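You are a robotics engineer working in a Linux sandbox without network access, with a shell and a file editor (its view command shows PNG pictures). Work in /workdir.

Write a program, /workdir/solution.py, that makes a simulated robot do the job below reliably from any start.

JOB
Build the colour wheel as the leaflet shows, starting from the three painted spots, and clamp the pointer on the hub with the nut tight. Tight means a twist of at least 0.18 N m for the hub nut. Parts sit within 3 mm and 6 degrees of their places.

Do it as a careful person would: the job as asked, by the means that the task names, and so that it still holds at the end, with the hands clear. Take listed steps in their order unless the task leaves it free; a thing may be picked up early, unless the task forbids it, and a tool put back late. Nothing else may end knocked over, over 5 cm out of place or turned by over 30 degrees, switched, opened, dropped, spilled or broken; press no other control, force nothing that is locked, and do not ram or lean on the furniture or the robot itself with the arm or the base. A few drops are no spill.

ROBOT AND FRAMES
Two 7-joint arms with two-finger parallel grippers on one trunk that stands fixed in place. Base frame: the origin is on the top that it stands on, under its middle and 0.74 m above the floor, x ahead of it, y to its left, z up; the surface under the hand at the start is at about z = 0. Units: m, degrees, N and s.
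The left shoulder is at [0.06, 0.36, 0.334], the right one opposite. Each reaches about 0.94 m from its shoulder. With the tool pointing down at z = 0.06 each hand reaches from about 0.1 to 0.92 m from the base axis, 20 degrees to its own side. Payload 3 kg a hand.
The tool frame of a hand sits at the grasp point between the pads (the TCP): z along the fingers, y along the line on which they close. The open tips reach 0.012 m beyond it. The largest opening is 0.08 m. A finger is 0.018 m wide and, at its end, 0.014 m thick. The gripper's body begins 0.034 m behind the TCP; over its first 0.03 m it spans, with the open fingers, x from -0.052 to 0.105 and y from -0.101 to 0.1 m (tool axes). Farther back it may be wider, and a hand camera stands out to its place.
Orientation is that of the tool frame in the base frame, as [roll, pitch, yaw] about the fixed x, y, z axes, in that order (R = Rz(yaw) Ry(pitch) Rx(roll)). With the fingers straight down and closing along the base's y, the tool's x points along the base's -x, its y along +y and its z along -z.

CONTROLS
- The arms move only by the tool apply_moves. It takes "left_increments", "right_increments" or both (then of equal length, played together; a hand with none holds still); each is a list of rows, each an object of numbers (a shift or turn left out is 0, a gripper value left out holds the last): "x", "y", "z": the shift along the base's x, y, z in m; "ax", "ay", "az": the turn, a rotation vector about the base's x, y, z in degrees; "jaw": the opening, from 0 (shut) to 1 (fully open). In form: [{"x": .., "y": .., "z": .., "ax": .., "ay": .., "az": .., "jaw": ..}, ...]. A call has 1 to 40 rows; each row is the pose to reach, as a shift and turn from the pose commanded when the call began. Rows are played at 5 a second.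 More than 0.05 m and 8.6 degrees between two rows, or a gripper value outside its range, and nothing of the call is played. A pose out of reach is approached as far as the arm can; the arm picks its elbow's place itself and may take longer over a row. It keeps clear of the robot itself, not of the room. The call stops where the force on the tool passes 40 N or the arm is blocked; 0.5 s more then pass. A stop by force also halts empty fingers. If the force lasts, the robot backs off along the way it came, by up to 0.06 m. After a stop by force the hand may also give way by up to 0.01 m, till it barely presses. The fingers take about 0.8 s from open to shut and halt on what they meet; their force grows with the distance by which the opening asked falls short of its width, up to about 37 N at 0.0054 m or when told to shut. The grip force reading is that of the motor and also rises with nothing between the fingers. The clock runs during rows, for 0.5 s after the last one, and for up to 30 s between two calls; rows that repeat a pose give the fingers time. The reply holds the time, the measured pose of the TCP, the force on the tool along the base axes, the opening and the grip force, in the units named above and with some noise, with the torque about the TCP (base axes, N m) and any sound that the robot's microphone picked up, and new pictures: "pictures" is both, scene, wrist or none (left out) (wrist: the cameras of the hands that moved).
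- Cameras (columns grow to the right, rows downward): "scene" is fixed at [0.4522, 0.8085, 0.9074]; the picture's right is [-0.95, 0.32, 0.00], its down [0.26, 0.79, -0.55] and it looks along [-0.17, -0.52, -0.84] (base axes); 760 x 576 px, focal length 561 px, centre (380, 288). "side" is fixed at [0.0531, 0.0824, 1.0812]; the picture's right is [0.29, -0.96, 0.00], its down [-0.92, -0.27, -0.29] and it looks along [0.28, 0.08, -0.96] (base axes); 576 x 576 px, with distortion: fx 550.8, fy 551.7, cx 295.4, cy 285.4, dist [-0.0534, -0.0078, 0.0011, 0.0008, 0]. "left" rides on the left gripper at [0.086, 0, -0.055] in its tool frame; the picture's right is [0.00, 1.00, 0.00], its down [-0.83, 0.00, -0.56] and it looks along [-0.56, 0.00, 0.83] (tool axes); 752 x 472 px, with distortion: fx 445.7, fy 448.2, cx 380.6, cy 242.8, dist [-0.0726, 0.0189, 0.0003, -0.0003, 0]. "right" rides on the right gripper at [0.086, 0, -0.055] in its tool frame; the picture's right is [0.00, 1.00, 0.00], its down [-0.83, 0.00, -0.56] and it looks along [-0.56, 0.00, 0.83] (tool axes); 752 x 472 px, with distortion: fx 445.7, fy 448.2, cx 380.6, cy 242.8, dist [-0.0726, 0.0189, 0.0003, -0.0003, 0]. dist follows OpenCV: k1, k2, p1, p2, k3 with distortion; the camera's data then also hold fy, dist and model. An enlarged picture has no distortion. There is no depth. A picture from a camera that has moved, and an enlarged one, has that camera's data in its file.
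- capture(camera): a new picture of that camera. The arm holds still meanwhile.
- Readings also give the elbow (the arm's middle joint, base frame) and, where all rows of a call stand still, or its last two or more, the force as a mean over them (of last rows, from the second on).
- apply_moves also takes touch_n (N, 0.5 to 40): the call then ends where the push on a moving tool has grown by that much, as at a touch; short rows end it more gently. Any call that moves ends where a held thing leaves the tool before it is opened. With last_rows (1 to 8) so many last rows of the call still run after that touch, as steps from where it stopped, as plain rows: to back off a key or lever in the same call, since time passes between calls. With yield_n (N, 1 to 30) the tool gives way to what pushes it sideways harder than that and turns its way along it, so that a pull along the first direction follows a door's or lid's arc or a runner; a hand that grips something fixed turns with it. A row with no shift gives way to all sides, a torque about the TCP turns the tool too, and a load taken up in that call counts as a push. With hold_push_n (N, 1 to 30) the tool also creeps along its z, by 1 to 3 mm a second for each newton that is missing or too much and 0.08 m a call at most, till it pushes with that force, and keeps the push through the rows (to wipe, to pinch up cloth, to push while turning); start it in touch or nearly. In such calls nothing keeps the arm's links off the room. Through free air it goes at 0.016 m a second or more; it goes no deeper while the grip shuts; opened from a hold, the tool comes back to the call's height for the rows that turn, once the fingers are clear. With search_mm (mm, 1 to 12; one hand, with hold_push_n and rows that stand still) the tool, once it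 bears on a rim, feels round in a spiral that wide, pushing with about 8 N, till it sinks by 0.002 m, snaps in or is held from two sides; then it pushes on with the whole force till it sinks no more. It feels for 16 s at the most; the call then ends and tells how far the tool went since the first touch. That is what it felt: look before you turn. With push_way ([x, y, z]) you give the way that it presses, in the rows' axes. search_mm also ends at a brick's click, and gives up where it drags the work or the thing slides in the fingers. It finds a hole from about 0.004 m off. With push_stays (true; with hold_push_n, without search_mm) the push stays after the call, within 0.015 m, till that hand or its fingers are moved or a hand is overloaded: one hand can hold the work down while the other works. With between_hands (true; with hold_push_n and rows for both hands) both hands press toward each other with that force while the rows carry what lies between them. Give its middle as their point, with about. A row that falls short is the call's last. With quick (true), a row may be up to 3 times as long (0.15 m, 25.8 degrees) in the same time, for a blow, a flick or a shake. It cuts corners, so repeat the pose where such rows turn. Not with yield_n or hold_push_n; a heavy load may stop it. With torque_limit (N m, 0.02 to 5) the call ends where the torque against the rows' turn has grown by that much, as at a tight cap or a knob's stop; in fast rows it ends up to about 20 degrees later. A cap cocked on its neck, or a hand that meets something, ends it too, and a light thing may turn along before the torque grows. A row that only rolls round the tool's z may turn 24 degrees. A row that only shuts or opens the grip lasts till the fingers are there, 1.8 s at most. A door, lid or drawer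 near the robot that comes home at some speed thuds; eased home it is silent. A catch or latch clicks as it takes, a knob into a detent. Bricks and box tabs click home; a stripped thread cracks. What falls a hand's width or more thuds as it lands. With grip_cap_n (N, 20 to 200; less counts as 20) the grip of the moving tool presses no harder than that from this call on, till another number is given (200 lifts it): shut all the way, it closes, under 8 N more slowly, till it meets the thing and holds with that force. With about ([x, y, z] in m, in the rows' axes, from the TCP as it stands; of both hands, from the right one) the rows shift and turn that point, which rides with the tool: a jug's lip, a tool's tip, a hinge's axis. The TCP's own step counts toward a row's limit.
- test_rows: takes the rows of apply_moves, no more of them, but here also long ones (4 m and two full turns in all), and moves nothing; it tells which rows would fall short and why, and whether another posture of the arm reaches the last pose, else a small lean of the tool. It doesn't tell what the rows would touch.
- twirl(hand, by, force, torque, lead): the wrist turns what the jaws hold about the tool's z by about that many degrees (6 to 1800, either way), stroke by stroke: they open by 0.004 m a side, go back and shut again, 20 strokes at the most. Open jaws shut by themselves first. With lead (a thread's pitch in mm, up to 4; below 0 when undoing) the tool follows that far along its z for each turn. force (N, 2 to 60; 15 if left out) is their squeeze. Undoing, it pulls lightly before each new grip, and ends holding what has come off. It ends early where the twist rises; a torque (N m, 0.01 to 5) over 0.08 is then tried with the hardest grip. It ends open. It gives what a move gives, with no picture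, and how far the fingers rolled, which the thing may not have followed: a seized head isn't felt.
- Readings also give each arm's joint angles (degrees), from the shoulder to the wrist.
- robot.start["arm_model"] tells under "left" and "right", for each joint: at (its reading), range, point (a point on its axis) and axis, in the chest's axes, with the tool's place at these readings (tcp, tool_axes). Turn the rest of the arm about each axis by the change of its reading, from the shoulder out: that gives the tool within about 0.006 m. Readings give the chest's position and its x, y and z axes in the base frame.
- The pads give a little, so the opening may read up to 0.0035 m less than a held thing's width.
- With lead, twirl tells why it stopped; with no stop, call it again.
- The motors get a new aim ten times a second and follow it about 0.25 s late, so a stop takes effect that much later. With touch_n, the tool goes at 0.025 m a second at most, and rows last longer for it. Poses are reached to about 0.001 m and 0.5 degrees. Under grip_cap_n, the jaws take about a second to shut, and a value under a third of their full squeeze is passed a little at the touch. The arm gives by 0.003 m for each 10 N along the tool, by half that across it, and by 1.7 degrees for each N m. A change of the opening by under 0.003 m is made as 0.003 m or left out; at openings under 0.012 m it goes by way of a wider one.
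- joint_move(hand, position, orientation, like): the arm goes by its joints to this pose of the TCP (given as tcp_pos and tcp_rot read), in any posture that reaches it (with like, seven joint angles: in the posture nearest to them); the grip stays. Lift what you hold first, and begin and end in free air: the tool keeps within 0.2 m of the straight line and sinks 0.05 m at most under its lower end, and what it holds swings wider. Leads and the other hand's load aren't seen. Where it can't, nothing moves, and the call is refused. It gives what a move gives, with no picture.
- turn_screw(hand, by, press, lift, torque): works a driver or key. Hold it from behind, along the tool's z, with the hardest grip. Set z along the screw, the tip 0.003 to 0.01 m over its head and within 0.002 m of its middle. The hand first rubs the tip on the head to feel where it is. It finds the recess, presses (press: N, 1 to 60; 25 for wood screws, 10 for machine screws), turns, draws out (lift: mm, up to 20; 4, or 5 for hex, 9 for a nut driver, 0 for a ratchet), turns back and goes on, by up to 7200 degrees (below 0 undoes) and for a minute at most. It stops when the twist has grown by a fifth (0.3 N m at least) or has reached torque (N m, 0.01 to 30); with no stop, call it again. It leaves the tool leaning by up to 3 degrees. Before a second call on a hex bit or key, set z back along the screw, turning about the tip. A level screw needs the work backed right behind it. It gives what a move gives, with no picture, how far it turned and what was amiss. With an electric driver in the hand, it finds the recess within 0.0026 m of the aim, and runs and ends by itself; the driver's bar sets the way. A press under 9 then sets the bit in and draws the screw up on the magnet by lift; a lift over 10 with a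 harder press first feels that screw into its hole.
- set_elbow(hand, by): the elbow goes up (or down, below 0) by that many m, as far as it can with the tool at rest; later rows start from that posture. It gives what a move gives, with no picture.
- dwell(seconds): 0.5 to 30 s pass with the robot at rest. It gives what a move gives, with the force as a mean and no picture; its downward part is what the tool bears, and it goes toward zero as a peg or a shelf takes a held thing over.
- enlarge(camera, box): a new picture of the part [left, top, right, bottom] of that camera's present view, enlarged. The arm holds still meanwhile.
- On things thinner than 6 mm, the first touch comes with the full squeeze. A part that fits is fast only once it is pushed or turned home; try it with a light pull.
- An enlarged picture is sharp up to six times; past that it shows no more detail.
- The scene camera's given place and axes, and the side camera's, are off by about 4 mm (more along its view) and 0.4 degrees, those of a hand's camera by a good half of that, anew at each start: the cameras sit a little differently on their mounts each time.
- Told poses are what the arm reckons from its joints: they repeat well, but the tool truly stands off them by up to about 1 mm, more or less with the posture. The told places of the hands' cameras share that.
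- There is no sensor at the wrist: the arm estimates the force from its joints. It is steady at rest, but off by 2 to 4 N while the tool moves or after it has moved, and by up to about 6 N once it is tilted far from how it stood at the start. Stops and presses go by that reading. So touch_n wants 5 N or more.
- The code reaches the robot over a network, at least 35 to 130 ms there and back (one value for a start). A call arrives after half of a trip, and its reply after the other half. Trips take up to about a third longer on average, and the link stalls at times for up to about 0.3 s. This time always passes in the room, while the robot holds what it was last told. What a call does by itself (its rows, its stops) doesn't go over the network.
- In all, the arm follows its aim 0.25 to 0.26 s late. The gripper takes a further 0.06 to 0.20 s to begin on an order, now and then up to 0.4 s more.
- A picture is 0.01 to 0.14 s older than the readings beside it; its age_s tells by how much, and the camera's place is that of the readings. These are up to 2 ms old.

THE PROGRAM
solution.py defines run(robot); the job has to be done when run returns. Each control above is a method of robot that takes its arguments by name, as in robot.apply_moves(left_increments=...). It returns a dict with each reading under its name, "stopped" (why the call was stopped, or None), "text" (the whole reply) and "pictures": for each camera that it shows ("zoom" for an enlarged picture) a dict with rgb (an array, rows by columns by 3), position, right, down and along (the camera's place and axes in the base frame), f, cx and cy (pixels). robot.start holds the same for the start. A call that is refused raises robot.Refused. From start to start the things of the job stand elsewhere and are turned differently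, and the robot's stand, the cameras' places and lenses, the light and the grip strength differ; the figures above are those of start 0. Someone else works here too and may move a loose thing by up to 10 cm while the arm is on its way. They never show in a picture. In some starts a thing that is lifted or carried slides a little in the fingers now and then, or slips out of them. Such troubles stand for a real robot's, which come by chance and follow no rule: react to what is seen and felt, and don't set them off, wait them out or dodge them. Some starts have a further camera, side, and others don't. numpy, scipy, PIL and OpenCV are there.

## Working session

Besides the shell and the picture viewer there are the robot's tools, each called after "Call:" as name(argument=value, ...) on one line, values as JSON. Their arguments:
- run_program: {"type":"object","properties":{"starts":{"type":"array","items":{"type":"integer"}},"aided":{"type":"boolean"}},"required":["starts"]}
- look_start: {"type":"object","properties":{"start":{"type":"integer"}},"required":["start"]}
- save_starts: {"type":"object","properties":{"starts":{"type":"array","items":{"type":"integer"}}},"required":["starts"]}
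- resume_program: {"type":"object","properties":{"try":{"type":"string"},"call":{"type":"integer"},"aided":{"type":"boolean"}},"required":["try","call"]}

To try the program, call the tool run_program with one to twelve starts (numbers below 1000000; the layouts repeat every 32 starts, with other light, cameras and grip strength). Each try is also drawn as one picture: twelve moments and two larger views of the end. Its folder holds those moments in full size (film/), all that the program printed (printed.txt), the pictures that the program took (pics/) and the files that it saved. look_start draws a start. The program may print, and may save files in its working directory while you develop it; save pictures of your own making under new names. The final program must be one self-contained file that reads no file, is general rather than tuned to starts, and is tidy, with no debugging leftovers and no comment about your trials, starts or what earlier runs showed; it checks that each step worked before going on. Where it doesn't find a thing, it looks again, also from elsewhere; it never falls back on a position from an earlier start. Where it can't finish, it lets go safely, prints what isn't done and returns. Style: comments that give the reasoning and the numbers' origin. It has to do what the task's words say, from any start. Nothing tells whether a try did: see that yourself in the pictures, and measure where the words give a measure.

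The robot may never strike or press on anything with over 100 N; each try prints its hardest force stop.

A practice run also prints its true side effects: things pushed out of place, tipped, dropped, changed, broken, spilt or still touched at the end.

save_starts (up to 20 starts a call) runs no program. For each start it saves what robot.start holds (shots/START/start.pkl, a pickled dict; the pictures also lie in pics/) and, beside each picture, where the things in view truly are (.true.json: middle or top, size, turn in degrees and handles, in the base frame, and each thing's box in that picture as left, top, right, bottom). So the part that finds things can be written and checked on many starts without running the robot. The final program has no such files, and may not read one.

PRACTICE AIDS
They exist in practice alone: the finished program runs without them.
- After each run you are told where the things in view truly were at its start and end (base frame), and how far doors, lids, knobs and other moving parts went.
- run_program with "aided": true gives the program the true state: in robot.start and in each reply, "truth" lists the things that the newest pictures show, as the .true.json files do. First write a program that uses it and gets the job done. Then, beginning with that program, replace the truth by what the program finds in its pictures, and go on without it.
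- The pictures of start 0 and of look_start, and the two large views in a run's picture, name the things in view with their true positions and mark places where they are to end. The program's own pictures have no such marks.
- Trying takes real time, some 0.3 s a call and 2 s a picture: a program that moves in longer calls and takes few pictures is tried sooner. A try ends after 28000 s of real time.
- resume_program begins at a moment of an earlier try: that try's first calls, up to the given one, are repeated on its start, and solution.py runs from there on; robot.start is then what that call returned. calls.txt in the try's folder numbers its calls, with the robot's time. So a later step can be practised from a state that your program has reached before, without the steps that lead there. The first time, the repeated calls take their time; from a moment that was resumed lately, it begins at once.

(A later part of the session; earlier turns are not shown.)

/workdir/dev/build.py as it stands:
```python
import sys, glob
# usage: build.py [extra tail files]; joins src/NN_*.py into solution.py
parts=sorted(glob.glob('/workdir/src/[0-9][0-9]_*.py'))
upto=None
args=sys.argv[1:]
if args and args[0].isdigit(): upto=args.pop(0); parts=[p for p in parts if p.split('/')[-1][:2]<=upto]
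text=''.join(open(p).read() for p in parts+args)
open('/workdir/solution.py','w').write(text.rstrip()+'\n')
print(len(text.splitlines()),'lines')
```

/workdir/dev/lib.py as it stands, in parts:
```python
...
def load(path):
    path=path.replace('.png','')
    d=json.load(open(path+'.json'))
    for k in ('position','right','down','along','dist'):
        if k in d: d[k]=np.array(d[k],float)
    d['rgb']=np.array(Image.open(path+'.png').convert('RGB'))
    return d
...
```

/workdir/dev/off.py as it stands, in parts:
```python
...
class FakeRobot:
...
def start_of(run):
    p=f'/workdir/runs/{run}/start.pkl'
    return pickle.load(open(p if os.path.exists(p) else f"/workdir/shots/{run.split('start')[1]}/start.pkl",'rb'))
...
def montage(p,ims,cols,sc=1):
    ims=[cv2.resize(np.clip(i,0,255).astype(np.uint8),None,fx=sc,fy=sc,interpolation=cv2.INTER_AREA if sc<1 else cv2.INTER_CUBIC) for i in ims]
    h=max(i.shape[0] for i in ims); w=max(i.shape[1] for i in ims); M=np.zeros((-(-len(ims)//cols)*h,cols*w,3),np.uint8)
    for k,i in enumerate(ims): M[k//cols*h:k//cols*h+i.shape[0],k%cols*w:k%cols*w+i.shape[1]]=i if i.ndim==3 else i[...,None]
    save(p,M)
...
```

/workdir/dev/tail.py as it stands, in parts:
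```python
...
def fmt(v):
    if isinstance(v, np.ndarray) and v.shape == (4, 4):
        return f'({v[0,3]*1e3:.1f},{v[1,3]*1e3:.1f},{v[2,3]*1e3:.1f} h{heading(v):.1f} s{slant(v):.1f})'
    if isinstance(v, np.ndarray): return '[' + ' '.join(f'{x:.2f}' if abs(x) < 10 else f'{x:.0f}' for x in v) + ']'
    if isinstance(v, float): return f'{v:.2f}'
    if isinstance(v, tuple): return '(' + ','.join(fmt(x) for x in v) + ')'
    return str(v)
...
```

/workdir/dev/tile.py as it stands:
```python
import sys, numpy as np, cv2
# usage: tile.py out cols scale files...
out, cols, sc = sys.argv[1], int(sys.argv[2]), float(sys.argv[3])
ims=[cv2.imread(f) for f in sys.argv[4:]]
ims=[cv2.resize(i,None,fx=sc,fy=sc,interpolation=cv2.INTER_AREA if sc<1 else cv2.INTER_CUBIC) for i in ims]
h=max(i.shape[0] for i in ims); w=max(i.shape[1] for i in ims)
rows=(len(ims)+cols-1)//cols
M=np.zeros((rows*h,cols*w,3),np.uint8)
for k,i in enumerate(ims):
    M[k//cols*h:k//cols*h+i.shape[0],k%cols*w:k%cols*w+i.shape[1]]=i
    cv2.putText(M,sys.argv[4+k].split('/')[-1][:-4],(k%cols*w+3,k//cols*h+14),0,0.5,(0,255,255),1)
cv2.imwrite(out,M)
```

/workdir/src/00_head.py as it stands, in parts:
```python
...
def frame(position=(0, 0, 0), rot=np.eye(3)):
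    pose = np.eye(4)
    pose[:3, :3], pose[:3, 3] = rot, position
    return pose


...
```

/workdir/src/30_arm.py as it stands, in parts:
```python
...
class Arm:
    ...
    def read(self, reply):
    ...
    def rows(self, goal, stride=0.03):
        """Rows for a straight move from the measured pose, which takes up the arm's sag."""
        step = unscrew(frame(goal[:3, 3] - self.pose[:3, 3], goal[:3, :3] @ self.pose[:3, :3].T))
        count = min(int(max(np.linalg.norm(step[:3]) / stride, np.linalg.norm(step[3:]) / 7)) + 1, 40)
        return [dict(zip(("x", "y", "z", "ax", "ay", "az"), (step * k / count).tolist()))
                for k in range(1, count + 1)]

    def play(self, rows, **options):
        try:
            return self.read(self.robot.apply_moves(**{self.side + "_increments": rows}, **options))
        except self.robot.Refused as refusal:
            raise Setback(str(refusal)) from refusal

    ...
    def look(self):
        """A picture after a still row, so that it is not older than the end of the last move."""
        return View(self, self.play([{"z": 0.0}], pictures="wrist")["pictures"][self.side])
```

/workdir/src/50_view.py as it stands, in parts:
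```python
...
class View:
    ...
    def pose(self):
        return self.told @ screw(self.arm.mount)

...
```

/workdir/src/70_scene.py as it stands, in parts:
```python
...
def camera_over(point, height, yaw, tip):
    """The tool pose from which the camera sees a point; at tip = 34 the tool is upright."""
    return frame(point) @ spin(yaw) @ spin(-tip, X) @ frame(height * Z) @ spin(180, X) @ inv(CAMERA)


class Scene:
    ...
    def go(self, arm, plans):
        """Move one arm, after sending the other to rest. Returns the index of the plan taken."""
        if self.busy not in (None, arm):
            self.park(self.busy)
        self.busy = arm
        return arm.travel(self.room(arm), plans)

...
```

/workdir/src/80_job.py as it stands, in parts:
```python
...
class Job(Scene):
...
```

View /workdir/dev/o.png

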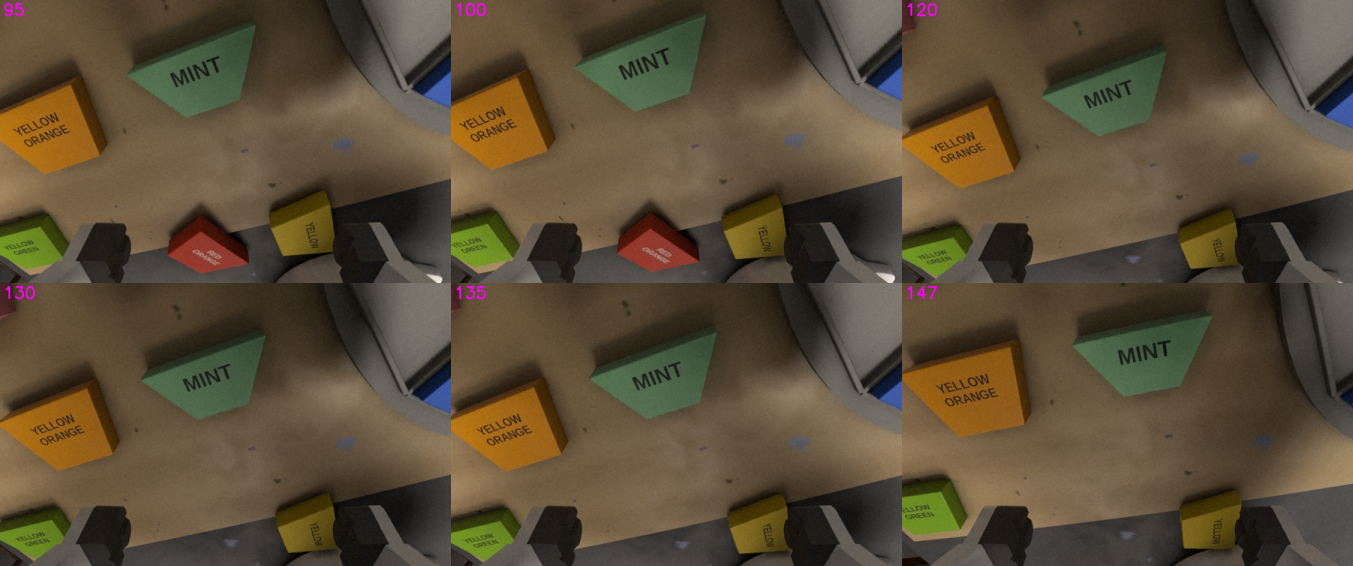

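Call:
run_program(starts=[0,1,10,13], aided=true)

```text
start 0: the program ran to its end; ended at 782 s after 525 calls; force stops 0; side effects: none; picture: runs/027_start0/film.png
truly, at the start (base frame, m): colour wheel disc middle [0.355, 0.2, 0.028], turned -90.0 degrees; primrose tint tile middle [0.423, -0.235, 0.011], turned -173.0 degrees; peach tint tile middle [0.395, -0.097, 0.011], turned -90.0 degrees; rose tint tile middle [0.395, 0.497, 0.011], turned -90.0 degrees; lilac tint tile middle [0.504, -0.14, 0.011], turned -131.0 degrees; sky tint tile middle [0.462, 0.014, 0.011], turned -12.0 degrees; mint tint tile middle [0.315, 0.405, 0.011], turned -90.0 degrees; yellow hue tile middle [0.247, 0.394, 0.011], turned 87.0 degrees; yellow orange hue tile middle [0.315, 0.497, 0.011], turned -90.0 degrees; orange hue tile middle [0.315, -0.097, 0.011], turned -90.0 degrees; red orange hue tile middle [0.315, 0.589, 0.011], turned -90.0 degrees; red hue tile middle [0.378, -0.016, 0.011], turned -92.0 degrees; red violet hue tile middle [0.395, 0.405, 0.011], turned -90.0 degrees; violet hue tile middle [0.422, -0.165, 0.011], turned -2.0 degrees; blue violet hue tile middle [0.235, 0.497, 0.011], turned -90.0 degrees; blue hue tile middle [0.208, -0.161, 0.011], turned -134.0 degrees
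truly, at the end (base frame, m): colour wheel disc middle [0.355, 0.2, 0.028], turned -90.0 degrees; primrose tint tile middle [0.399, 0.2, 0.02], turned -90.0 degrees; peach tint tile middle [0.377, 0.161, 0.02], turned -150.0 degrees; rose tint tile middle [0.333, 0.161, 0.02], turned 150.0 degrees; lilac tint tile middle [0.31, 0.201, 0.02], turned 90.0 degrees; sky tint tile middle [0.333, 0.239, 0.02], turned 29.0 degrees; mint tint tile middle [0.377, 0.238, 0.02], turned -30.0 degrees; yellow hue tile middle [0.462, 0.2, 0.02], turned -90.0 degrees; yellow orange hue tile middle [0.448, 0.146, 0.02], turned -120.0 degrees; orange hue tile middle [0.408, 0.107, 0.02], turned -150.0 degrees; red orange hue tile middle [0.355, 0.093, 0.02], turned -180.0 degrees; red hue tile middle [0.301, 0.108, 0.02], turned 150.0 degrees; red violet hue tile middle [0.262, 0.147, 0.02], turned 120.0 degrees; violet hue tile middle [0.248, 0.201, 0.02], turned 90.0 degrees; blue violet hue tile middle [0.262, 0.254, 0.02], turned 60.0 degrees; blue hue tile middle [0.302, 0.293, 0.02], turned 30.0 degrees
STUCK the nut does not come tight ['nut']
real 756 cpu 84 pictures 111 seated 19

start 1: the program ran to its end; ended at 7 s after 4 calls; force stops 1, the hardest at 146 N; side effects: none; picture: runs/027_start1/film.png
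truly, at the start (base frame, m): colour wheel disc middle [0.355, 0.3, 0.028], turned -90.0 degrees; primrose tint tile middle [0.325, -0.148, 0.01], turned 75.0 degrees; peach tint tile middle [0.395, 0.003, 0.011], turned -90.0 degrees; rose tint tile middle [0.406, 0.627, 0.011], turned 151.0 degrees; lilac tint tile middle [0.206, -0.007, 0.011], turned -94.0 degrees; sky tint tile middle [0.363, 0.071, 0.011], turned -4.0 degrees; mint tint tile middle [0.376, 0.482, 0.011], turned 177.0 degrees; yellow hue tile middle [0.179, 0.503, 0.009], turned -5.0 degrees; yellow orange hue tile middle [0.285, 0.492, 0.011], turned 173.0 degrees; orange hue tile middle [0.315, 0.003, 0.011], turned -90.0 degrees; red orange hue tile middle [0.315, 0.689, 0.011], turned -90.0 degrees; red hue tile middle [0.471, -0.008, 0.011], turned -167.0 degrees; red violet hue tile middle [0.495, 0.728, 0.011], turned -18.0 degrees; violet hue tile middle [0.395, -0.089, 0.011], turned -90.0 degrees; blue violet hue tile middle [0.194, 0.591, 0.011], turned 130.0 degrees; blue hue tile middle [0.213, -0.128, 0.011], turned 96.0 degrees
truly, at the end (base frame, m): colour wheel disc middle [0.355, 0.3, 0.028], turned -90.0 degrees; primrose tint tile middle [0.325, -0.148, 0.01], turned 75.0 degrees; peach tint tile middle [0.395, 0.003, 0.011], turned -90.0 degrees; rose tint tile middle [0.406, 0.627, 0.011], turned 151.0 degrees; lilac tint tile middle [0.206, -0.007, 0.011], turned -94.0 degrees; sky tint tile middle [0.363, 0.071, 0.011], turned -4.0 degrees; mint tint tile middle [0.376, 0.482, 0.011], turned 177.0 degrees; yellow hue tile middle [0.179, 0.503, 0.009], turned -5.0 degrees; yellow orange hue tile middle [0.285, 0.492, 0.011], turned 173.0 degrees; orange hue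 tile middle [0.315, 0.003, 0.011], turned -90.0 degrees; red orange hue tile middle [0.315, 0.689, 0.011], turned -90.0 degrees; red hue tile middle [0.471, -0.008, 0.011], turned -167.0 degrees; red violet hue tile middle [0.495, 0.728, 0.011], turned -18.0 degrees; violet hue tile middle [0.395, -0.089, 0.011], turned -90.0 degrees; blue violet hue tile middle [0.194, 0.591, 0.011], turned 130.0 degrees; blue hue tile middle [0.213, -0.128, 0.011], turned 96.0 degrees
STUCK stopped (right hand): the force on the tool passed its limit at 146 N (the readings are from after the stop); the commanded pose is now the measured one ['yellow', 'yellow-orange', 'orange', 'red-orange', 'red', 'red-violet', 'violet', 'blue-violet', 'blue', 'blue-green', 'green', 'yellow-green', 'primrose', 'peach', 'rose', 'lilac', 'sky', 'mint', 'pointer', 'nut']
real 4 cpu 0 pictures 0 seated 0

start 10: the program ran to its end; ended at 730 s after 470 calls; force stops 0; side effects: none; picture: runs/027_start10/film.png
truly, at the start (base frame, m): colour wheel disc middle [0.355, 0.2, 0.028], turned -90.0 degrees; primrose tint tile middle [0.332, -0.236, 0.011], turned -103.0 degrees; peach tint tile middle [0.517, -0.141, 0.011], turned -78.0 degrees; rose tint tile middle [0.395, 0.497, 0.011], turned -90.0 degrees; lilac tint tile middle [0.224, -0.106, 0.011], turned 32.0 degrees; sky tint tile middle [0.475, -0.015, 0.011], turned 144.0 degrees; mint tint tile middle [0.315, 0.405, 0.011], turned -90.0 degrees; yellow hue tile middle [0.235, 0.405, 0.011], turned -90.0 degrees; yellow orange hue tile middle [0.315, 0.497, 0.011], turned -90.0 degrees; orange hue tile middle [0.365, -0.093, 0.011], turned 176.0 degrees; red orange hue tile middle [0.315, 0.589, 0.011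], turned -90.0 degrees; red hue tile middle [0.328, -0.016, 0.011], turned -8.0 degrees; red violet hue tile middle [0.395, 0.405, 0.011], turned -90.0 degrees; violet hue tile middle [0.452, -0.221, 0.011], turned -157.0 degrees; blue violet hue tile middle [0.235, 0.497, 0.011], turned -90.0 degrees; blue hue tile middle [0.185, -0.249, 0.01], turned -165.0 degrees
truly, at the end (base frame, m): colour wheel disc middle [0.354, 0.2, 0.028], turned -109.0 degrees; primrose tint tile middle [0.395, 0.185, 0.02], turned -109.0 degrees; peach tint tile middle [0.362, 0.156, 0.02], turned -169.0 degrees; rose tint tile middle [0.319, 0.171, 0.02], turned 131.0 degrees; lilac tint tile middle [0.311, 0.214, 0.02], turned 71.0 degrees; sky tint tile middle [0.345, 0.244, 0.02], turned 10.0 degrees; mint tint tile middle [0.387, 0.229, 0.02], turned -50.0 degrees; yellow hue tile middle [0.454, 0.165, 0.02], turned -109.0 degrees; yellow orange hue tile middle [0.424, 0.119, 0.02], turned -139.0 degrees; orange hue tile middle [0.374, 0.095, 0.02], turned -169.0 degrees; red orange hue tile middle [0.319, 0.099, 0.02], turned 161.0 degrees; red hue tile middle [0.273, 0.13, 0.02], turned 131.0 degrees; red violet hue tile middle [0.248, 0.179, 0.02], turned 101.0 degrees; violet hue tile middle [0.253, 0.236, 0.02], turned 71.0 degrees; blue violet hue tile middle [0.283, 0.281, 0.02], turned 41.0 degrees; blue hue tile middle [0.333, 0.305, 0.02], turned 11.0 degrees
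STUCK the nut does not come tight ['nut']
real 722 cpu 78 pictures 109 seated 19

start 13: the program ran to its end; ended at 919 s after 541 calls; force stops 1, the hardest at 40 N; side effects: none; picture: runs/027_start13/film.png
truly, at the start (base frame, m): colour wheel disc middle [0.355, 0.2, 0.028], turned -90.0 degrees; primrose tint tile middle [0.207, -0.237, 0.011], turned 33.0 degrees; peach tint tile middle [0.418, -0.162, 0.011], turned -152.0 degrees; rose tint tile middle [0.395, 0.497, 0.011], turned -90.0 degrees; lilac tint tile middle [0.178, -0.106, 0.009], turned -95.0 degrees; sky tint tile middle [0.315, -0.005, 0.011], turned -90.0 degrees; mint tint tile middle [0.184, 0.596, 0.009], turned 89.0 degrees; yellow hue tile middle [0.235, 0.405, 0.011], turned -90.0 degrees; yellow orange hue tile middle [0.5, 0.609, 0.011], turned 168.0 degrees; orange hue tile middle [0.306, -0.12, 0.011], turned 4.0 degrees; red orange hue tile middle [0.315, 0.589, 0.011], turned -90.0 degrees; red hue tile middle [0.395, -0.005, 0.011], turned -90.0 degrees; red violet hue tile middle [0.395, 0.405, 0.011], turned -90.0 degrees; violet hue tile middle [0.501, -0.133, 0.011], turned 175.0 degrees; blue violet hue tile middle [0.235, 0.497, 0.011], turned -90.0 degrees; blue hue tile middle [0.377, -0.248, 0.009], turned 1.0 degrees
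truly, at the end (base frame, m): colour wheel disc middle [0.356, 0.199, 0.028], turned -90.0 degrees; primrose tint tile middle [0.401, 0.2, 0.02], turned -90.0 degrees; peach tint tile middle [0.379, 0.161, 0.02], turned -150.0 degrees; rose tint tile middle [0.333, 0.161, 0.02], turned 149.0 degrees; lilac tint tile middle [0.312, 0.2, 0.02], turned 90.0 degrees; sky tint tile middle [0.333, 0.238, 0.02], turned 30.0 degrees; mint tint tile middle [0.379, 0.238, 0.02], turned -30.0 degrees; yellow hue tile middle [0.463, 0.2, 0.02], turned -90.0 degrees; yellow orange hue tile middle [0.449, 0.145, 0.02], turned -120.0 degrees; orange hue tile middle [0.41, 0.107, 0.02], turned -150.0 degrees; red orange hue tile middle [0.356, 0.092, 0.02], turned -180.0 degrees; red hue tile middle [0.303, 0.107, 0.02], turned 150.0 degrees; red violet hue tile middle [0.264, 0.147, 0.02], turned 120.0 degrees; violet hue tile middle [0.249, 0.2, 0.02], turned 90.0 degrees; blue violet hue tile middle [0.264, 0.253, 0.02], turned 60.0 degrees; blue hue tile middle [0.303, 0.293, 0.02], turned 30.0 degrees
STUCK the nut does not come tight ['nut']
real 898 cpu 100 pictures 123 seated 19
```

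```bash
cd /workdir; for s in 0 10 13; do echo == $s; grep -E "SETBACK|SOUND|limit|searched|refused" runs/027_start$s/notes.txt | cut -c1-200; awk '/plan name=pointer/{p=1} p' runs/027_start$s/notes.txt | grep -v -E " (part|disc|state|align) " | cut -c1-330 | tail -22; done; echo == 1; cat runs/027_start1/calls.txt runs/027_start1/notes.txt
```

```text
== 0
67 155s c37 refused a=[70 43 -1.20 92 1.10 44 33] b=[70 44 -0.28 91 -0.11 45 40]
372 627s c74 refused a=[56 56 19 73 -18 47 5.60] b=[55 65 27 61 -28 50 -8.00]
372 627s c74 refused a=[56 56 19 73 -18 47 5.60] b=[55 65 27 61 -28 50 -188]
422 705s c78 SETBACK why=a part slipped out of the fingers
432 726s c80 SETBACK why=the nut is not where it was
414 694s c77 check name=rose q=1.00 pose=(332.2,161.1,26.3 h-120.8 s0.2) lift=-0.05 d=[0.12 0.30 -0.05 0.00 0.01 -0.30] close=False TRUE err [-0.86 0.09 -0.24] yaw -0.8 tilt 0
414 694s c77 check name=lilac q=1.00 pose=(309.7,200.5,26.3 h179.5 s0.2) lift=-0.07 d=[0.32 -0.38 -0.07 -0.00 0.01 -0.02] close=False TRUE err [-0.31 -0.54 -0.23] yaw -0.5 tilt 0
414 694s c77 check name=sky q=1.00 pose=(333.0,238.8,26.2 h119.4 s0.2) lift=0.02 d=[0.15 -0.50 0.02 -0.00 0.00 -0.09] close=False TRUE err [-0.06 -0.20 -0.29] yaw 0.4 tilt 0
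414 694s c77 check name=mint q=1.00 pose=(376.7,237.7,26.0 h59.5 s0.3) lift=0.01 d=[-0.47 0.18 0.01 -0.00 0.00 -0.01] close=False TRUE err [-0.31 -0.27 -0.48] yaw -0.5 tilt 0
414 694s c77 check name=pointer q=0.99 pose=(354.9,199.7,38.4 h-0.4 s0.2) lift=0.26 d=[0.36 -0.06 0.26 0.00 -0.01 0.13] close=False
414 694s c78 plan name=nut arm=left cost=0.00 firm=True
417 698s c78 pick name=nut pose=(505.2,-43.4,19.1 h9.9 s0.0)
419 701s c78 down off=[0.35 -0.16 0.26 0.30 0.20 0.01] q=[41 38 1.30 114 -1.00 28 53]
420 702s c78 shut d=-1.55 force=[2.60 -2.50 2.60]
422 705s c78 stopped why=stopped (left hand): the held thing left the tool; the commanded pose is now the measured one
427 713s c80 plan name=nut arm=right cost=0.00 firm=True
432 726s c80 SETBACK why=the nut is not where it was
437 737s c82 plan name=nut arm=right cost=0.00 firm=True
440 743s c82 pick name=nut pose=(412.2,53.7,17.2 h22.8 s0.0)
442 745s c82 down off=[-0.30 -0.40 -0.42 0.00 -0.30 0.19] q=[68 34 -16 125 22 23 101]
443 746s c82 shut d=-1.15 force=[1.60 1.10 -0.40]
446 750s c82 held name=nut q=0.83 pose=(364.1,196.8,91.4 h59.4 s4.1) first=30 d=[0.60 -7.73 -3.18 4.33 -0.03 -0.02]
448 752s c83 held name=nut q=0.83 pose=(355.1,200.9,79.0 h59.7 s0.3) first=30 d=[-0.06 1.14 0.26 -0.34 0.05 0.01]
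450 755s c83 stopped why=stopped in row 7 (right hand): the force on the tool changed by as much as was asked; the commanded pose now lies on the row's line, as far along as the tool got
450 755s c83 in left=7.63 off=[-0.40 -0.35 -7.62 0.28 -0.03 -0.13] force=[0.40 1.40 -0.10] q=[66 37 -3.20 107 -3.30 36 97]
451 775s c83 stopped why=the grip shut on nothing
451 775s c83 twirl rolled=30.00 pose=(349.0,203.2,64.4 h-60.4 s4.0) text=bow: [0.2279, -0.1578, 0.5283]|chest position: [0.0001, 0.0001, 0.334]|chest axes: [[1.0, 0.0, 0.0], [0.0, 1.0, 0.0], [0.0, 0.0, 1.0]]|fingers rolled: 30.0|strokes: 1|stopped: the grip shut on nothing
== 10
423 685s c76 check name=red-orange q=1.00 pose=(318.7,97.9,26.3 h-108.7 s0.3) lift=0.09 d=[0.12 0.24 0.09 0.00 0.00 0.44] close=False TRUE err [-0.35 -1.03 -0.16] yaw 0.3 tilt 0
423 685s c76 check name=red-violet q=0.98 pose=(248.1,178.5,26.6 h-169.2 s0.3) lift=-0.22 d=[0.51 0.49 -0.23 -0.00 0.01 -0.11] close=False TRUE err [0.05 -0.51 0.11] yaw -0.2 tilt 0
423 685s c76 check name=blue-violet q=0.98 pose=(283.6,280.3,26.7 h130.9 s0.3) lift=-0.21 d=[0.09 -0.17 -0.24 0.00 0.06 0.08] close=False TRUE err [0.60 -0.66 0.20] yaw -0.1 tilt 0
423 685s c76 check name=blue-green q=1.00 pose=(389.1,300.4,26.5 h70.9 s0.3) lift=0.02 d=[0.25 -0.35 0.01 -0.00 0.00 0.05] close=False
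423 685s c76 check name=yellow-green q=1.00 pose=(458.2,219.5,25.9 h11.2 s0.3) lift=0.01 d=[-0.39 0.14 0.01 0.00 -0.01 0.32] close=False
423 685s c76 check name=primrose q=1.00 pose=(395.4,184.2,26.2 h-18.8 s0.3) lift=0.09 d=[-0.05 -0.47 0.08 -0.00 -0.01 0.35] close=False TRUE err [0.37 -0.77 -0.33] yaw 0.2 tilt 0
423 685s c76 check name=peach q=1.00 pose=(361.5,155.4,26.2 h-79.4 s0.3) lift=0.04 d=[0.05 -0.48 0.04 -0.00 0.00 -0.26] close=False TRUE err [0.47 -0.60 -0.28] yaw -0.4 tilt 0
423 685s c76 check name=rose q=1.00 pose=(319.5,170.1,26.4 h-139.5 s0.3) lift=-0.08 d=[0.30 -0.25 -0.08 -0.00 0.01 -0.38] close=False TRUE err [0.50 -0.87 -0.13] yaw -0.5 tilt 0
423 685s c76 check name=lilac q=1.00 pose=(311.4,213.8,26.5 h161.3 s0.3) lift=-0.09 d=[0.13 0.11 -0.09 -0.00 0.01 0.48] close=False TRUE err [0.34 -0.22 0.02] yaw 0.3 tilt 0
423 685s c76 check name=sky q=1.00 pose=(345.6,243.1,26.5 h100.3 s0.3) lift=0.00 d=[0.06 -0.45 -0.00 0.00 0.00 -0.58] close=False TRUE err [0.58 -0.91 0.01] yaw 0.3 tilt 0
423 685s c76 check name=mint q=1.00 pose=(387.3,228.4,26.3 h40.5 s0.3) lift=0.05 d=[0.12 -0.02 0.05 -0.00 -0.00 -0.41] close=False TRUE err [0.29 -0.57 -0.20] yaw 0.5 tilt 0
423 685s c76 check name=pointer q=0.91 pose=(353.7,199.1,38.5 h-19.1 s0.3) lift=0.19 d=[0.12 -0.03 0.19 -0.00 -0.00 -0.02] close=False
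423 685s c76 plan name=nut arm=left cost=0.00 firm=True
426 689s c77 pick name=nut pose=(438.7,-93.9,20.5 h-9.7 s0.0)
428 692s c77 down off=[-0.40 -0.52 0.01 -0.10 -0.10 -0.12] q=[48 37 1.80 116 -2.70 27 42]
429 693s c77 shut d=0.25 force=[0.50 0.80 0.50]
432 697s c77 held name=nut q=1.00 pose=(361.5,200.4,90.4 h10.8 s8.0) first=5 d=[8.09 -0.08 -3.86 0.03 7.84 0.00]
434 700s c77 held name=nut q=0.97 pose=(352.7,200.8,79.0 h11.0 s2.0) first=26 d=[-0.57 0.13 0.71 -0.04 2.08 0.03]
436 702s c77 stopped why=stopped in row 5 (left hand): the force on the tool changed by as much as was asked; the commanded pose now lies on the row's line, as far along as the tool got
436 702s c77 in left=10.46 off=[-1.71 -0.33 -10 0.17 0.07 0.07] force=[0.70 1.40 -1.50] q=[28 5.90 -10 164 -71 3.90 100]
437 725s c77 stopped why=the grip shut on nothing
437 725s c77 twirl rolled=290.00 pose=(345.7,198.9,68.7 h81.0 s9.9) text=elbow: [0.0219, -0.258, 0.642]|chest position: [0.0, -0.0001, 0.3341]|chest axes: [[1.0, 0.0, 0.0], [0.0, 1.0, 0.0], [0.0, 0.0, 1.0]]|fingers rolled: 290.0|strokes: 2|stopped: the grip shut on nothing
== 13
115 246s c48 SETBACK why=the fingers did not close on the blue
130 277s c52 refused a=[70 43 -1.40 92 0.60 45 42] b=[69 44 0.35 91 -0.45 45 40]
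314 578s c75 stopped why=stopped in row 1 (left hand): the force on the tool passed its limit at 40 N (the readings are from after the stop); the commanded pose is now the measured one
461 807s c94 SETBACK why=the nut does not sit well in the fingers
473 832s c96 SETBACK why=the nut is not where it was
502 891s c100 searched off=[-0.01 0.48 -11 0.02 -0.01 1.58] force=[-3.60 -3.70 7.10]
461 807s c94 SETBACK why=the nut does not sit well in the fingers
468 826s c96 stopped why=stopped in row 9 (left hand): the force on the tool changed by as much as was asked; the commanded pose now lies on the row's line, as far along as the tool got
468 826s c96 put name=nut pose=(406.4,0.0,21.0 h0.0 s0.0) left=-3.26
470 828s c96 plan name=nut arm=left cost=0.00 firm=True
473 832s c96 SETBACK why=the nut is not where it was
480 847s c98 plan name=nut arm=right cost=0.00 firm=True
483 852s c98 pick name=nut pose=(404.7,2.3,18.5 h18.9 s4.4)
485 855s c98 down off=[-0.10 -0.14 0.56 -0.04 -0.14 -0.17] q=[46 28 0.10 138 -1.90 9.50 -1.20]
486 856s c98 shut d=-0.65 force=[-0.20 -0.10 -0.70]
489 860s c99 held name=nut q=0.88 pose=(359.6,207.3,93.7 h29.4 s13.1) first=30 d=[7.13 3.55 -1.16 -4.39 12 -0.14]
491 862s c99 held name=nut q=0.92 pose=(356.2,199.3,78.8 h29.7 s0.7) first=30 d=[-0.66 -0.21 0.50 -0.42 -0.25 -0.00]
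493 865s c99 stopped why=stopped in row 7 (right hand): the force on the tool changed by as much as was asked; the commanded pose now lies on the row's line, as far along as the tool got
493 865s c99 in left=11.61 off=[-2.79 0.03 -11 -0.24 -0.18 0.02] force=[-1.90 -1.50 0.00] q=[64 34 -2.20 119 -3.60 15 6.10]
495 867s c99 held name=nut q=0.99 pose=(356.6,198.9,76.7 h29.8 s0.9) first=0 d=[-0.38 -0.13 0.28 -0.19 -0.77 -0.01]
497 869s c99 stopped why=stopped in row 5 (right hand): the force on the tool changed by as much as was asked; the commanded pose now lies on the row's line, as far along as the tool got
497 869s c99 in left=11.55 off=[-2.66 -0.14 -11 0.14 0.17 0.02] force=[-1.50 -2.20 -2.20] q=[64 34 -1.80 118 -3.50 16 5.90]
499 871s c100 held name=nut q=0.91 pose=(356.7,200.6,75.5 h29.8 s1.3) first=30 d=[0.52 0.23 -0.55 -0.36 -1.31 -0.01]
501 874s c100 stopped why=stopped in row 6 (right hand): the force on the tool changed by as much as was asked; the commanded pose now lies on the row's line, as far along as the tool got
501 874s c100 in left=11.12 off=[-2.64 0.02 -11 -0.07 -0.12 -0.38] force=[-0.80 -2.90 -3.60] q=[62 34 0.20 118 -2.50 17 4.10]
502 891s c100 searched off=[-0.01 0.48 -11 0.02 -0.01 1.58] force=[-3.60 -3.70 7.10]
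503 912s c100 stopped why=the grip shut on nothing
503 912s c100 twirl rolled=130.00 pose=(349.6,191.5,63.4 h-70.1 s10.9) text=ition: [-0.0002, -0.0002, 0.334]|chest axes: [[1.0, 0.0, 0.0], [0.0, 1.0, 0.0], [0.0, 0.0, 1.0]]|stops so far: 1, the hardest at 40 N|fingers rolled: 130.0|strokes: 2|stopped: the grip shut on nothing
== 1
1 1.2 s apply_moves
2 2.6 s apply_moves
3 4.9 s joint_move
4 7.0 s joint_move
4 7s c0 stopped why=stopped (right hand): the force on the tool passed its limit at 146 N (the readings are from after the stop); the commanded pose is now the measured one
```

View /workdir/runs/027_start1/film.png

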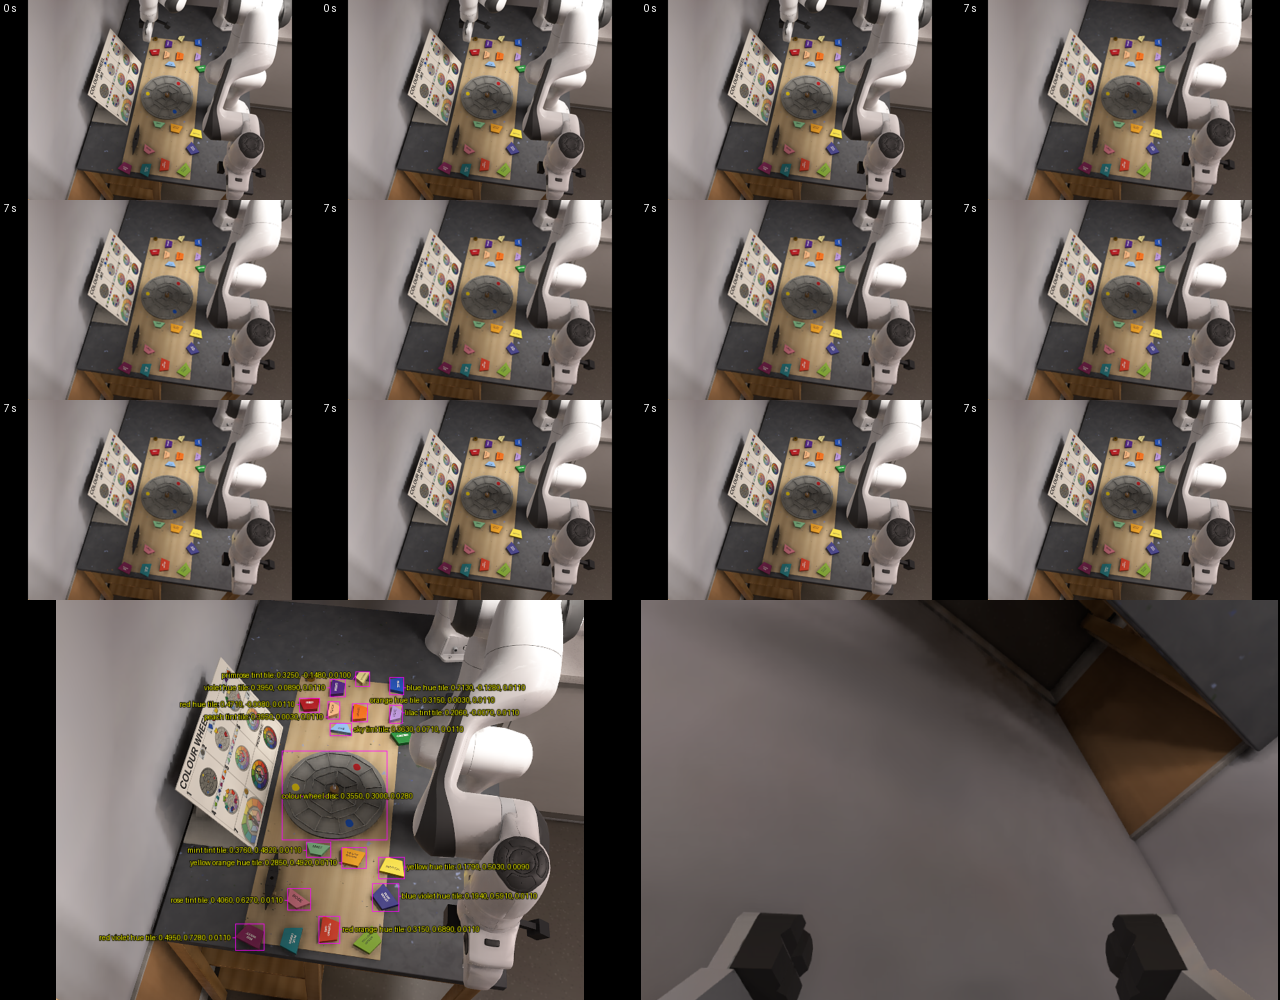

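```bash
cd /workdir && cat > dev/t8.py <<'EOF'
exec(open('/workdir/dev/off.py').read())
job=Job(FakeRobot(start_of('027_start1')))
arm=job.arms[1]
print(fmt(arm.pose))
EOF
python3 dev/t8.py; cat runs/027_start1/printed.txt | head; ls shots/1 shots/1/pics; python3 - <<'EOF'
import pickle,json,glob,numpy as np
for s in range(32):
    d=pickle.load(open(f'/workdir/shots/{s}/start.pkl','rb'))
    t=json.load(open(glob.glob(f'/workdir/shots/{s}/pics/*scene*.true.json')[0]))
    things=t if isinstance(t,list) else t.get('things',t)
    disc=[x for x in things if 'disc' in x['name']][0]
    c=np.array([x.get('centre',x.get('middle')) for x in things])
    print(s,disc['centre'][:2],'y',c[:,1].min(),c[:,1].max(),'x',c[:,0].min(),c[:,0].max(),'L',d['left_tcp_pos'],'R',d['right_tcp_pos'],'scene',np.round(d['pictures']['scene']['position'],2),'side' in d['pictures'])
EOF
```

```text
(479.4,75.6,248.4 h179.9 s0.0)
STUCK stopped (right hand): the force on the tool passed its limit at 146 N (the readings are from after the stop); the commanded pose is now the measured one ['yellow', 'yellow-orange', 'orange', 'red-orange', 'red', 'red-violet', 'violet', 'blue-violet', 'blue', 'blue-green', 'green', 'yellow-green', 'primrose', 'peach', 'rose', 'lilac', 'sky', 'mint', 'pointer', 'nut']
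real 4 cpu 0 pictures 0 seated 0
shots/1:
pics
start.pkl

shots/1/pics:
000_left.json
000_left.png
000_left.true.json
000_right.json
000_right.png
000_right.true.json
000_scene.json
000_scene.png
000_scene.true.json
000_side.json
000_side.png
000_side.true.json
0 [0.355, 0.2] y -0.235 0.589 x 0.208 0.504 L [0.3523, 0.4526, 0.2924] R [0.5809, 0.0298, 0.2674] scene [0.45 0.81 0.91] True
1 [0.355, 0.3] y -0.148 0.728 x 0.179 0.495 L [0.0687, 0.7796, 0.2766] R [0.4794, 0.0756, 0.2484] scene [0.27 1.1  1.25] True
2 [0.355, 0.2] y -0.244 0.628 x 0.181 0.5 L [0.4411, 0.4916, 0.3512] R [0.6188, 0.0632, 0.2423] scene [0.07 0.8  0.9 ] True
3 [0.352, 0.191] y -0.24 0.58 x 0.182 0.521 L [0.3647, 0.5646, 0.2893] R [0.4855, 0.0025, 0.3034] scene [ 0.33 -0.54  0.84] True
4 [0.305, 0.25] y -0.193 0.673 x 0.128 0.465 L [0.3728, 0.5586, 0.2528] R [0.5526, 0.0914, 0.3198] scene [ 0.52 -0.43  0.82] True
5 [0.355, 0.3] y -0.149 0.714 x 0.21 0.509 L [0.3875, 0.5491, 0.249] R [0.4852, 0.0114, 0.3385] scene [-0.08  0.92  0.82] True
6 [0.355, 0.3] y -0.125 0.73 x 0.216 0.527 L [0.469, 0.5129, 0.282] R [0.5566, 0.0584, 0.3473] scene [ 0.02 -0.19  0.96] True
7 [0.34, 0.296] y -0.151 0.72 x 0.182 0.487 L [0.456, 0.4933, 0.2633] R [0.5485, 0.0603, 0.329] scene [0.13 1.05 0.75] True
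8 [0.272, 0.208] y -0.224 0.599 x 0.132 0.423 L [0.3599, 0.5291, 0.33] R [0.5693, 0.0709, 0.2925] scene [0.12 1.31 0.88] True
9 [0.355, 0.25] y -0.167 0.674 x 0.185 0.472 L [0.4012, 0.5557, 0.3338] R [0.4775, 0.0875, 0.3508] scene [0.03 0.88 0.9 ] True
10 [0.355, 0.2] y -0.249 0.589 x 0.185 0.517 L [0.3916, 0.545, 0.2723] R [0.5553, 0.0673, 0.3159] scene [ 0.53 -0.62  0.65] True
11 [0.355, 0.2] y -0.235 0.608 x 0.198 0.531 L [0.451, 0.4925, 0.2536] R [0.5647, 0.0779, 0.3457] scene [ 0.47 -0.62  0.69] True
12 [0.355, 0.2] y -0.227 0.589 x 0.199 0.496 L [0.4454, 0.5114, 0.3515] R [0.5612, 0.0373, 0.3177] scene [0.   0.76 0.9 ] True
13 [0.355, 0.2] y -0.248 0.609 x 0.178 0.501 L [0.3706, 0.4389, 0.2574] R [0.6179, 0.0375, 0.2845] scene [ 0.33 -0.62  0.72] True
14 [0.355, 0.2] y -0.249 0.627 x 0.193 0.527 L [0.3582, 0.466, 0.3027] R [0.549, 0.108, 0.3353] scene [ 0.45 -0.54  0.84] True
15 [0.355, 0.2] y -0.23 0.615 x 0.185 0.486 L [0.447, 0.5143, 0.3512] R [0.561, 0.0345, 0.2771] scene [-0.13 -0.29  0.95] True
16 [0.351, 0.289] y -0.145 0.688 x 0.186 0.454 L [0.3444, 0.5214, 0.3253] R [0.5491, 0.1105, 0.3157] scene [0.62 0.9  0.84] True
17 [0.355, 0.2] y -0.25 0.589 x 0.182 0.488 L [0.345, 0.5047, 0.2845] R [0.484, 0.0342, 0.2679] scene [ 0.45 -0.59  0.78] True
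18 [0.355, 0.2] y -0.25 0.613 x 0.19 0.477 L [0.3765, 0.5295, 0.2593] R [0.6018, 0.0139, 0.3388] scene [ 0.43 -0.51  0.85] True
19 [0.33, 0.28] y -0.11 0.694 x 0.201 0.466 L [0.335, 0.4305, 0.3436] R [0.5586, 0.0382, 0.3397] scene [0.02 0.93 0.86] True
20 [0.305, 0.3] y -0.137 0.695 x 0.142 0.464 L [0.4451, 0.503, 0.3331] R [0.4768, 0.091, 0.2432] scene [0.18 0.98 0.86] True
21 [0.341, 0.25] y -0.198 0.669 x 0.203 0.476 L [0.4261, 0.5195, 0.3378] R [0.5641, 0.1107, 0.3044] scene [0.09 0.79 0.96] True
22 [0.355, 0.25] y -0.199 0.689 x 0.184 0.479 L [0.3489, 0.5066, 0.2983] R [0.5565, 0.0612, 0.3473] scene [ 0.48 -0.53  0.79] True
23 [0.305, 0.2] y -0.246 0.609 x 0.182 0.406 L [0.4529, 0.5297, 0.3368] R [0.5333, 0.0665, 0.2633] scene [0.06 0.76 0.93] True
24 [0.355, 0.2] y -0.225 0.626 x 0.213 0.493 L [0.3193, 0.4429, 0.31] R [0.5492, 0.1094, 0.3296] scene [-0.14 -0.19  0.98] True
25 [0.355, 0.2] y -0.234 0.59 x 0.182 0.497 L [0.4017, 0.4561, 0.2751] R [0.5363, 0.0229, 0.3026] scene [ 0.44 -0.58  0.75] True
26 [0.312, 0.298] y -0.136 0.72 x 0.182 0.497 L [0.3934, 0.4209, 0.2754] R [0.5571, 0.0576, 0.3472] scene [-0.05  0.92  0.91] True
27 [0.34, 0.183] y -0.234 0.606 x 0.197 0.504 L [0.4317, 0.4926, 0.351] R [0.5533, 0.031, 0.2443] scene [ 0.35 -0.63  0.75] True
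28 [0.336, 0.186] y -0.247 0.594 x 0.199 0.513 L [0.3829, 0.5278, 0.2949] R [0.5168, 0.0988, 0.344] scene [0.09 0.86 0.84] True
29 [0.355, 0.2] y -0.231 0.615 x 0.18 0.525 L [0.3692, 0.5206, 0.269] R [0.577, 0.0494, 0.2632] scene [ 0.41 -0.58  0.75] True
30 [0.349, 0.201] y -0.224 0.59 x 0.194 0.503 L [0.4179, 0.4318, 0.3483] R [0.5756, 0.053, 0.3179] scene [0.15 1.2  1.01] True
31 [0.355, 0.3] y -0.141 0.689 x 0.181 0.527 L [0.4089, 0.5154, 0.3242] R [0.6129, 0.0208, 0.3348] scene [0.2  1.07 0.8 ] True
```

```bash
cd /workdir && python3 dev/tile.py dev/o.png 3 0.6 shots/1/pics/000_scene.png shots/8/pics/000_scene.png shots/30/pics/000_scene.png shots/7/pics/000_scene.png shots/26/pics/000_scene.png shots/20/pics/000_scene.png
```

```text
(no output)
```

View /workdir/dev/o.png

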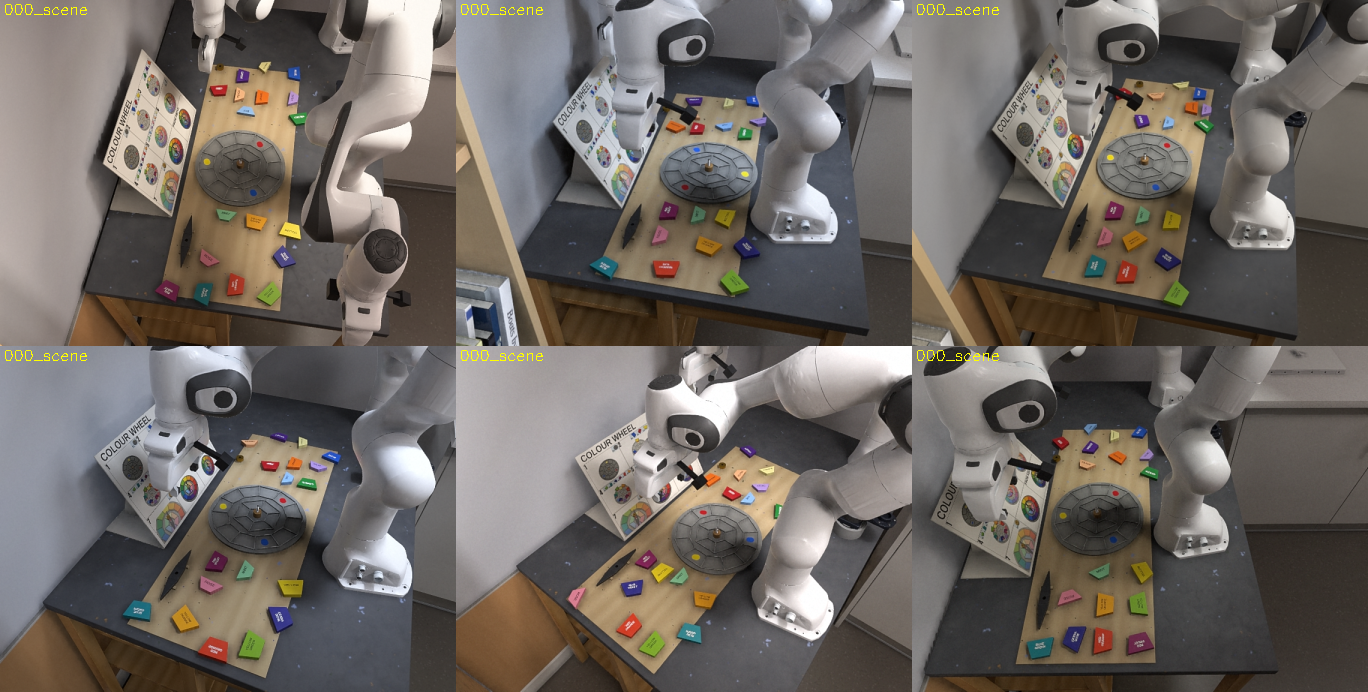

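```bash
cd /workdir && cat > dev/t8.py <<'EOF'
exec(open('/workdir/dev/off.py').read())
ims=[]
for s in map(int,sys.argv[1:]):
    d=pickle.load(open(f'/workdir/shots/{s}/start.pkl','rb')); p=d['pictures']['scene']
    im=np.clip(p['rgb'].astype(float)*1.5,0,255).astype(np.uint8).copy(); R=np.array([p['right'],p['down'],p['along']])
    def pr(P):
        l=R@(np.array(P)-p['position']); return tuple(np.round(l[:2]/l[2]*p['f']+(p['cx'],p['cy'])).astype(int).tolist())
    for y in (-0.5,-0.6,-0.7,-0.8):
        cv2.line(im,pr((-0.1,y,0)),pr((0.7,y,0)),(255,0,0),1); cv2.putText(im,str(y),pr((0.7,y,0)),0,0.4,(255,255,0))
    for y in (0.7,0.8,0.9):
        cv2.line(im,pr((-0.1,y,0)),pr((0.7,y,0)),(0,255,0),1); cv2.putText(im,str(y),pr((0.7,y,0)),0,0.4,(255,255,0))
    cv2.putText(im,str(s),(5,25),0,0.9,(255,0,255),2); ims.append(im)
montage('dev/o.png',ims,2,0.9)
EOF
python3 dev/t8.py 7 26 20 8
```

```text
(no output)
```

View /workdir/dev/o.png

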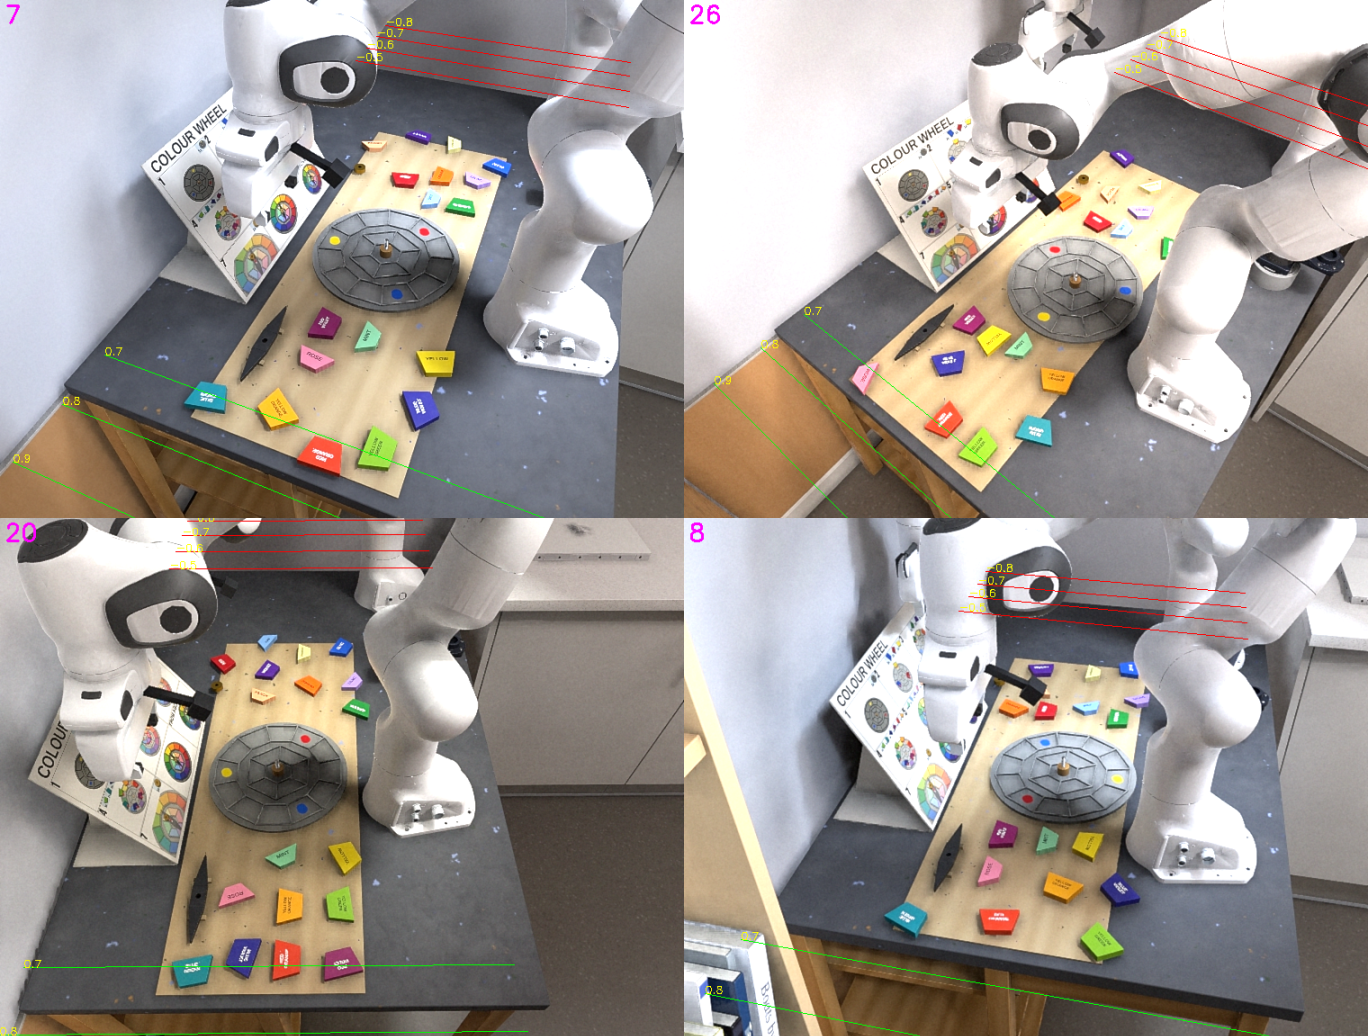

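```bash
cd /workdir && cat > dev/x1.py <<'EOF'
def work(job):
    for arm in job.arms:
        x, y, z = arm.pose[:3, 3]
        arm.play(arm.rows(frame((min(x, 0.44), y, max(z, 0.36)), arm.pose[:3, :3])))
        arm.rest = arm.q
    arm = job.arms[1]
    for p, yaw, tip in (((0.35, -0.6, 0), 180, 34), ((0.55, -0.6, 0), 215, 34), ((0.1, -0.6, 0), 150, 34), ((0.35, -0.6, 0.1), 180, 55)):
        r = job.go(arm, [(0, [camera_over(np.array(p), 0.5, yaw, tip)])])
        print(r, fmt(arm.pose))
        arm.look()
    job.busy = None
EOF
python3 dev/build.py dev/tail.py dev/x1.py
```

```text
1791 lines
```

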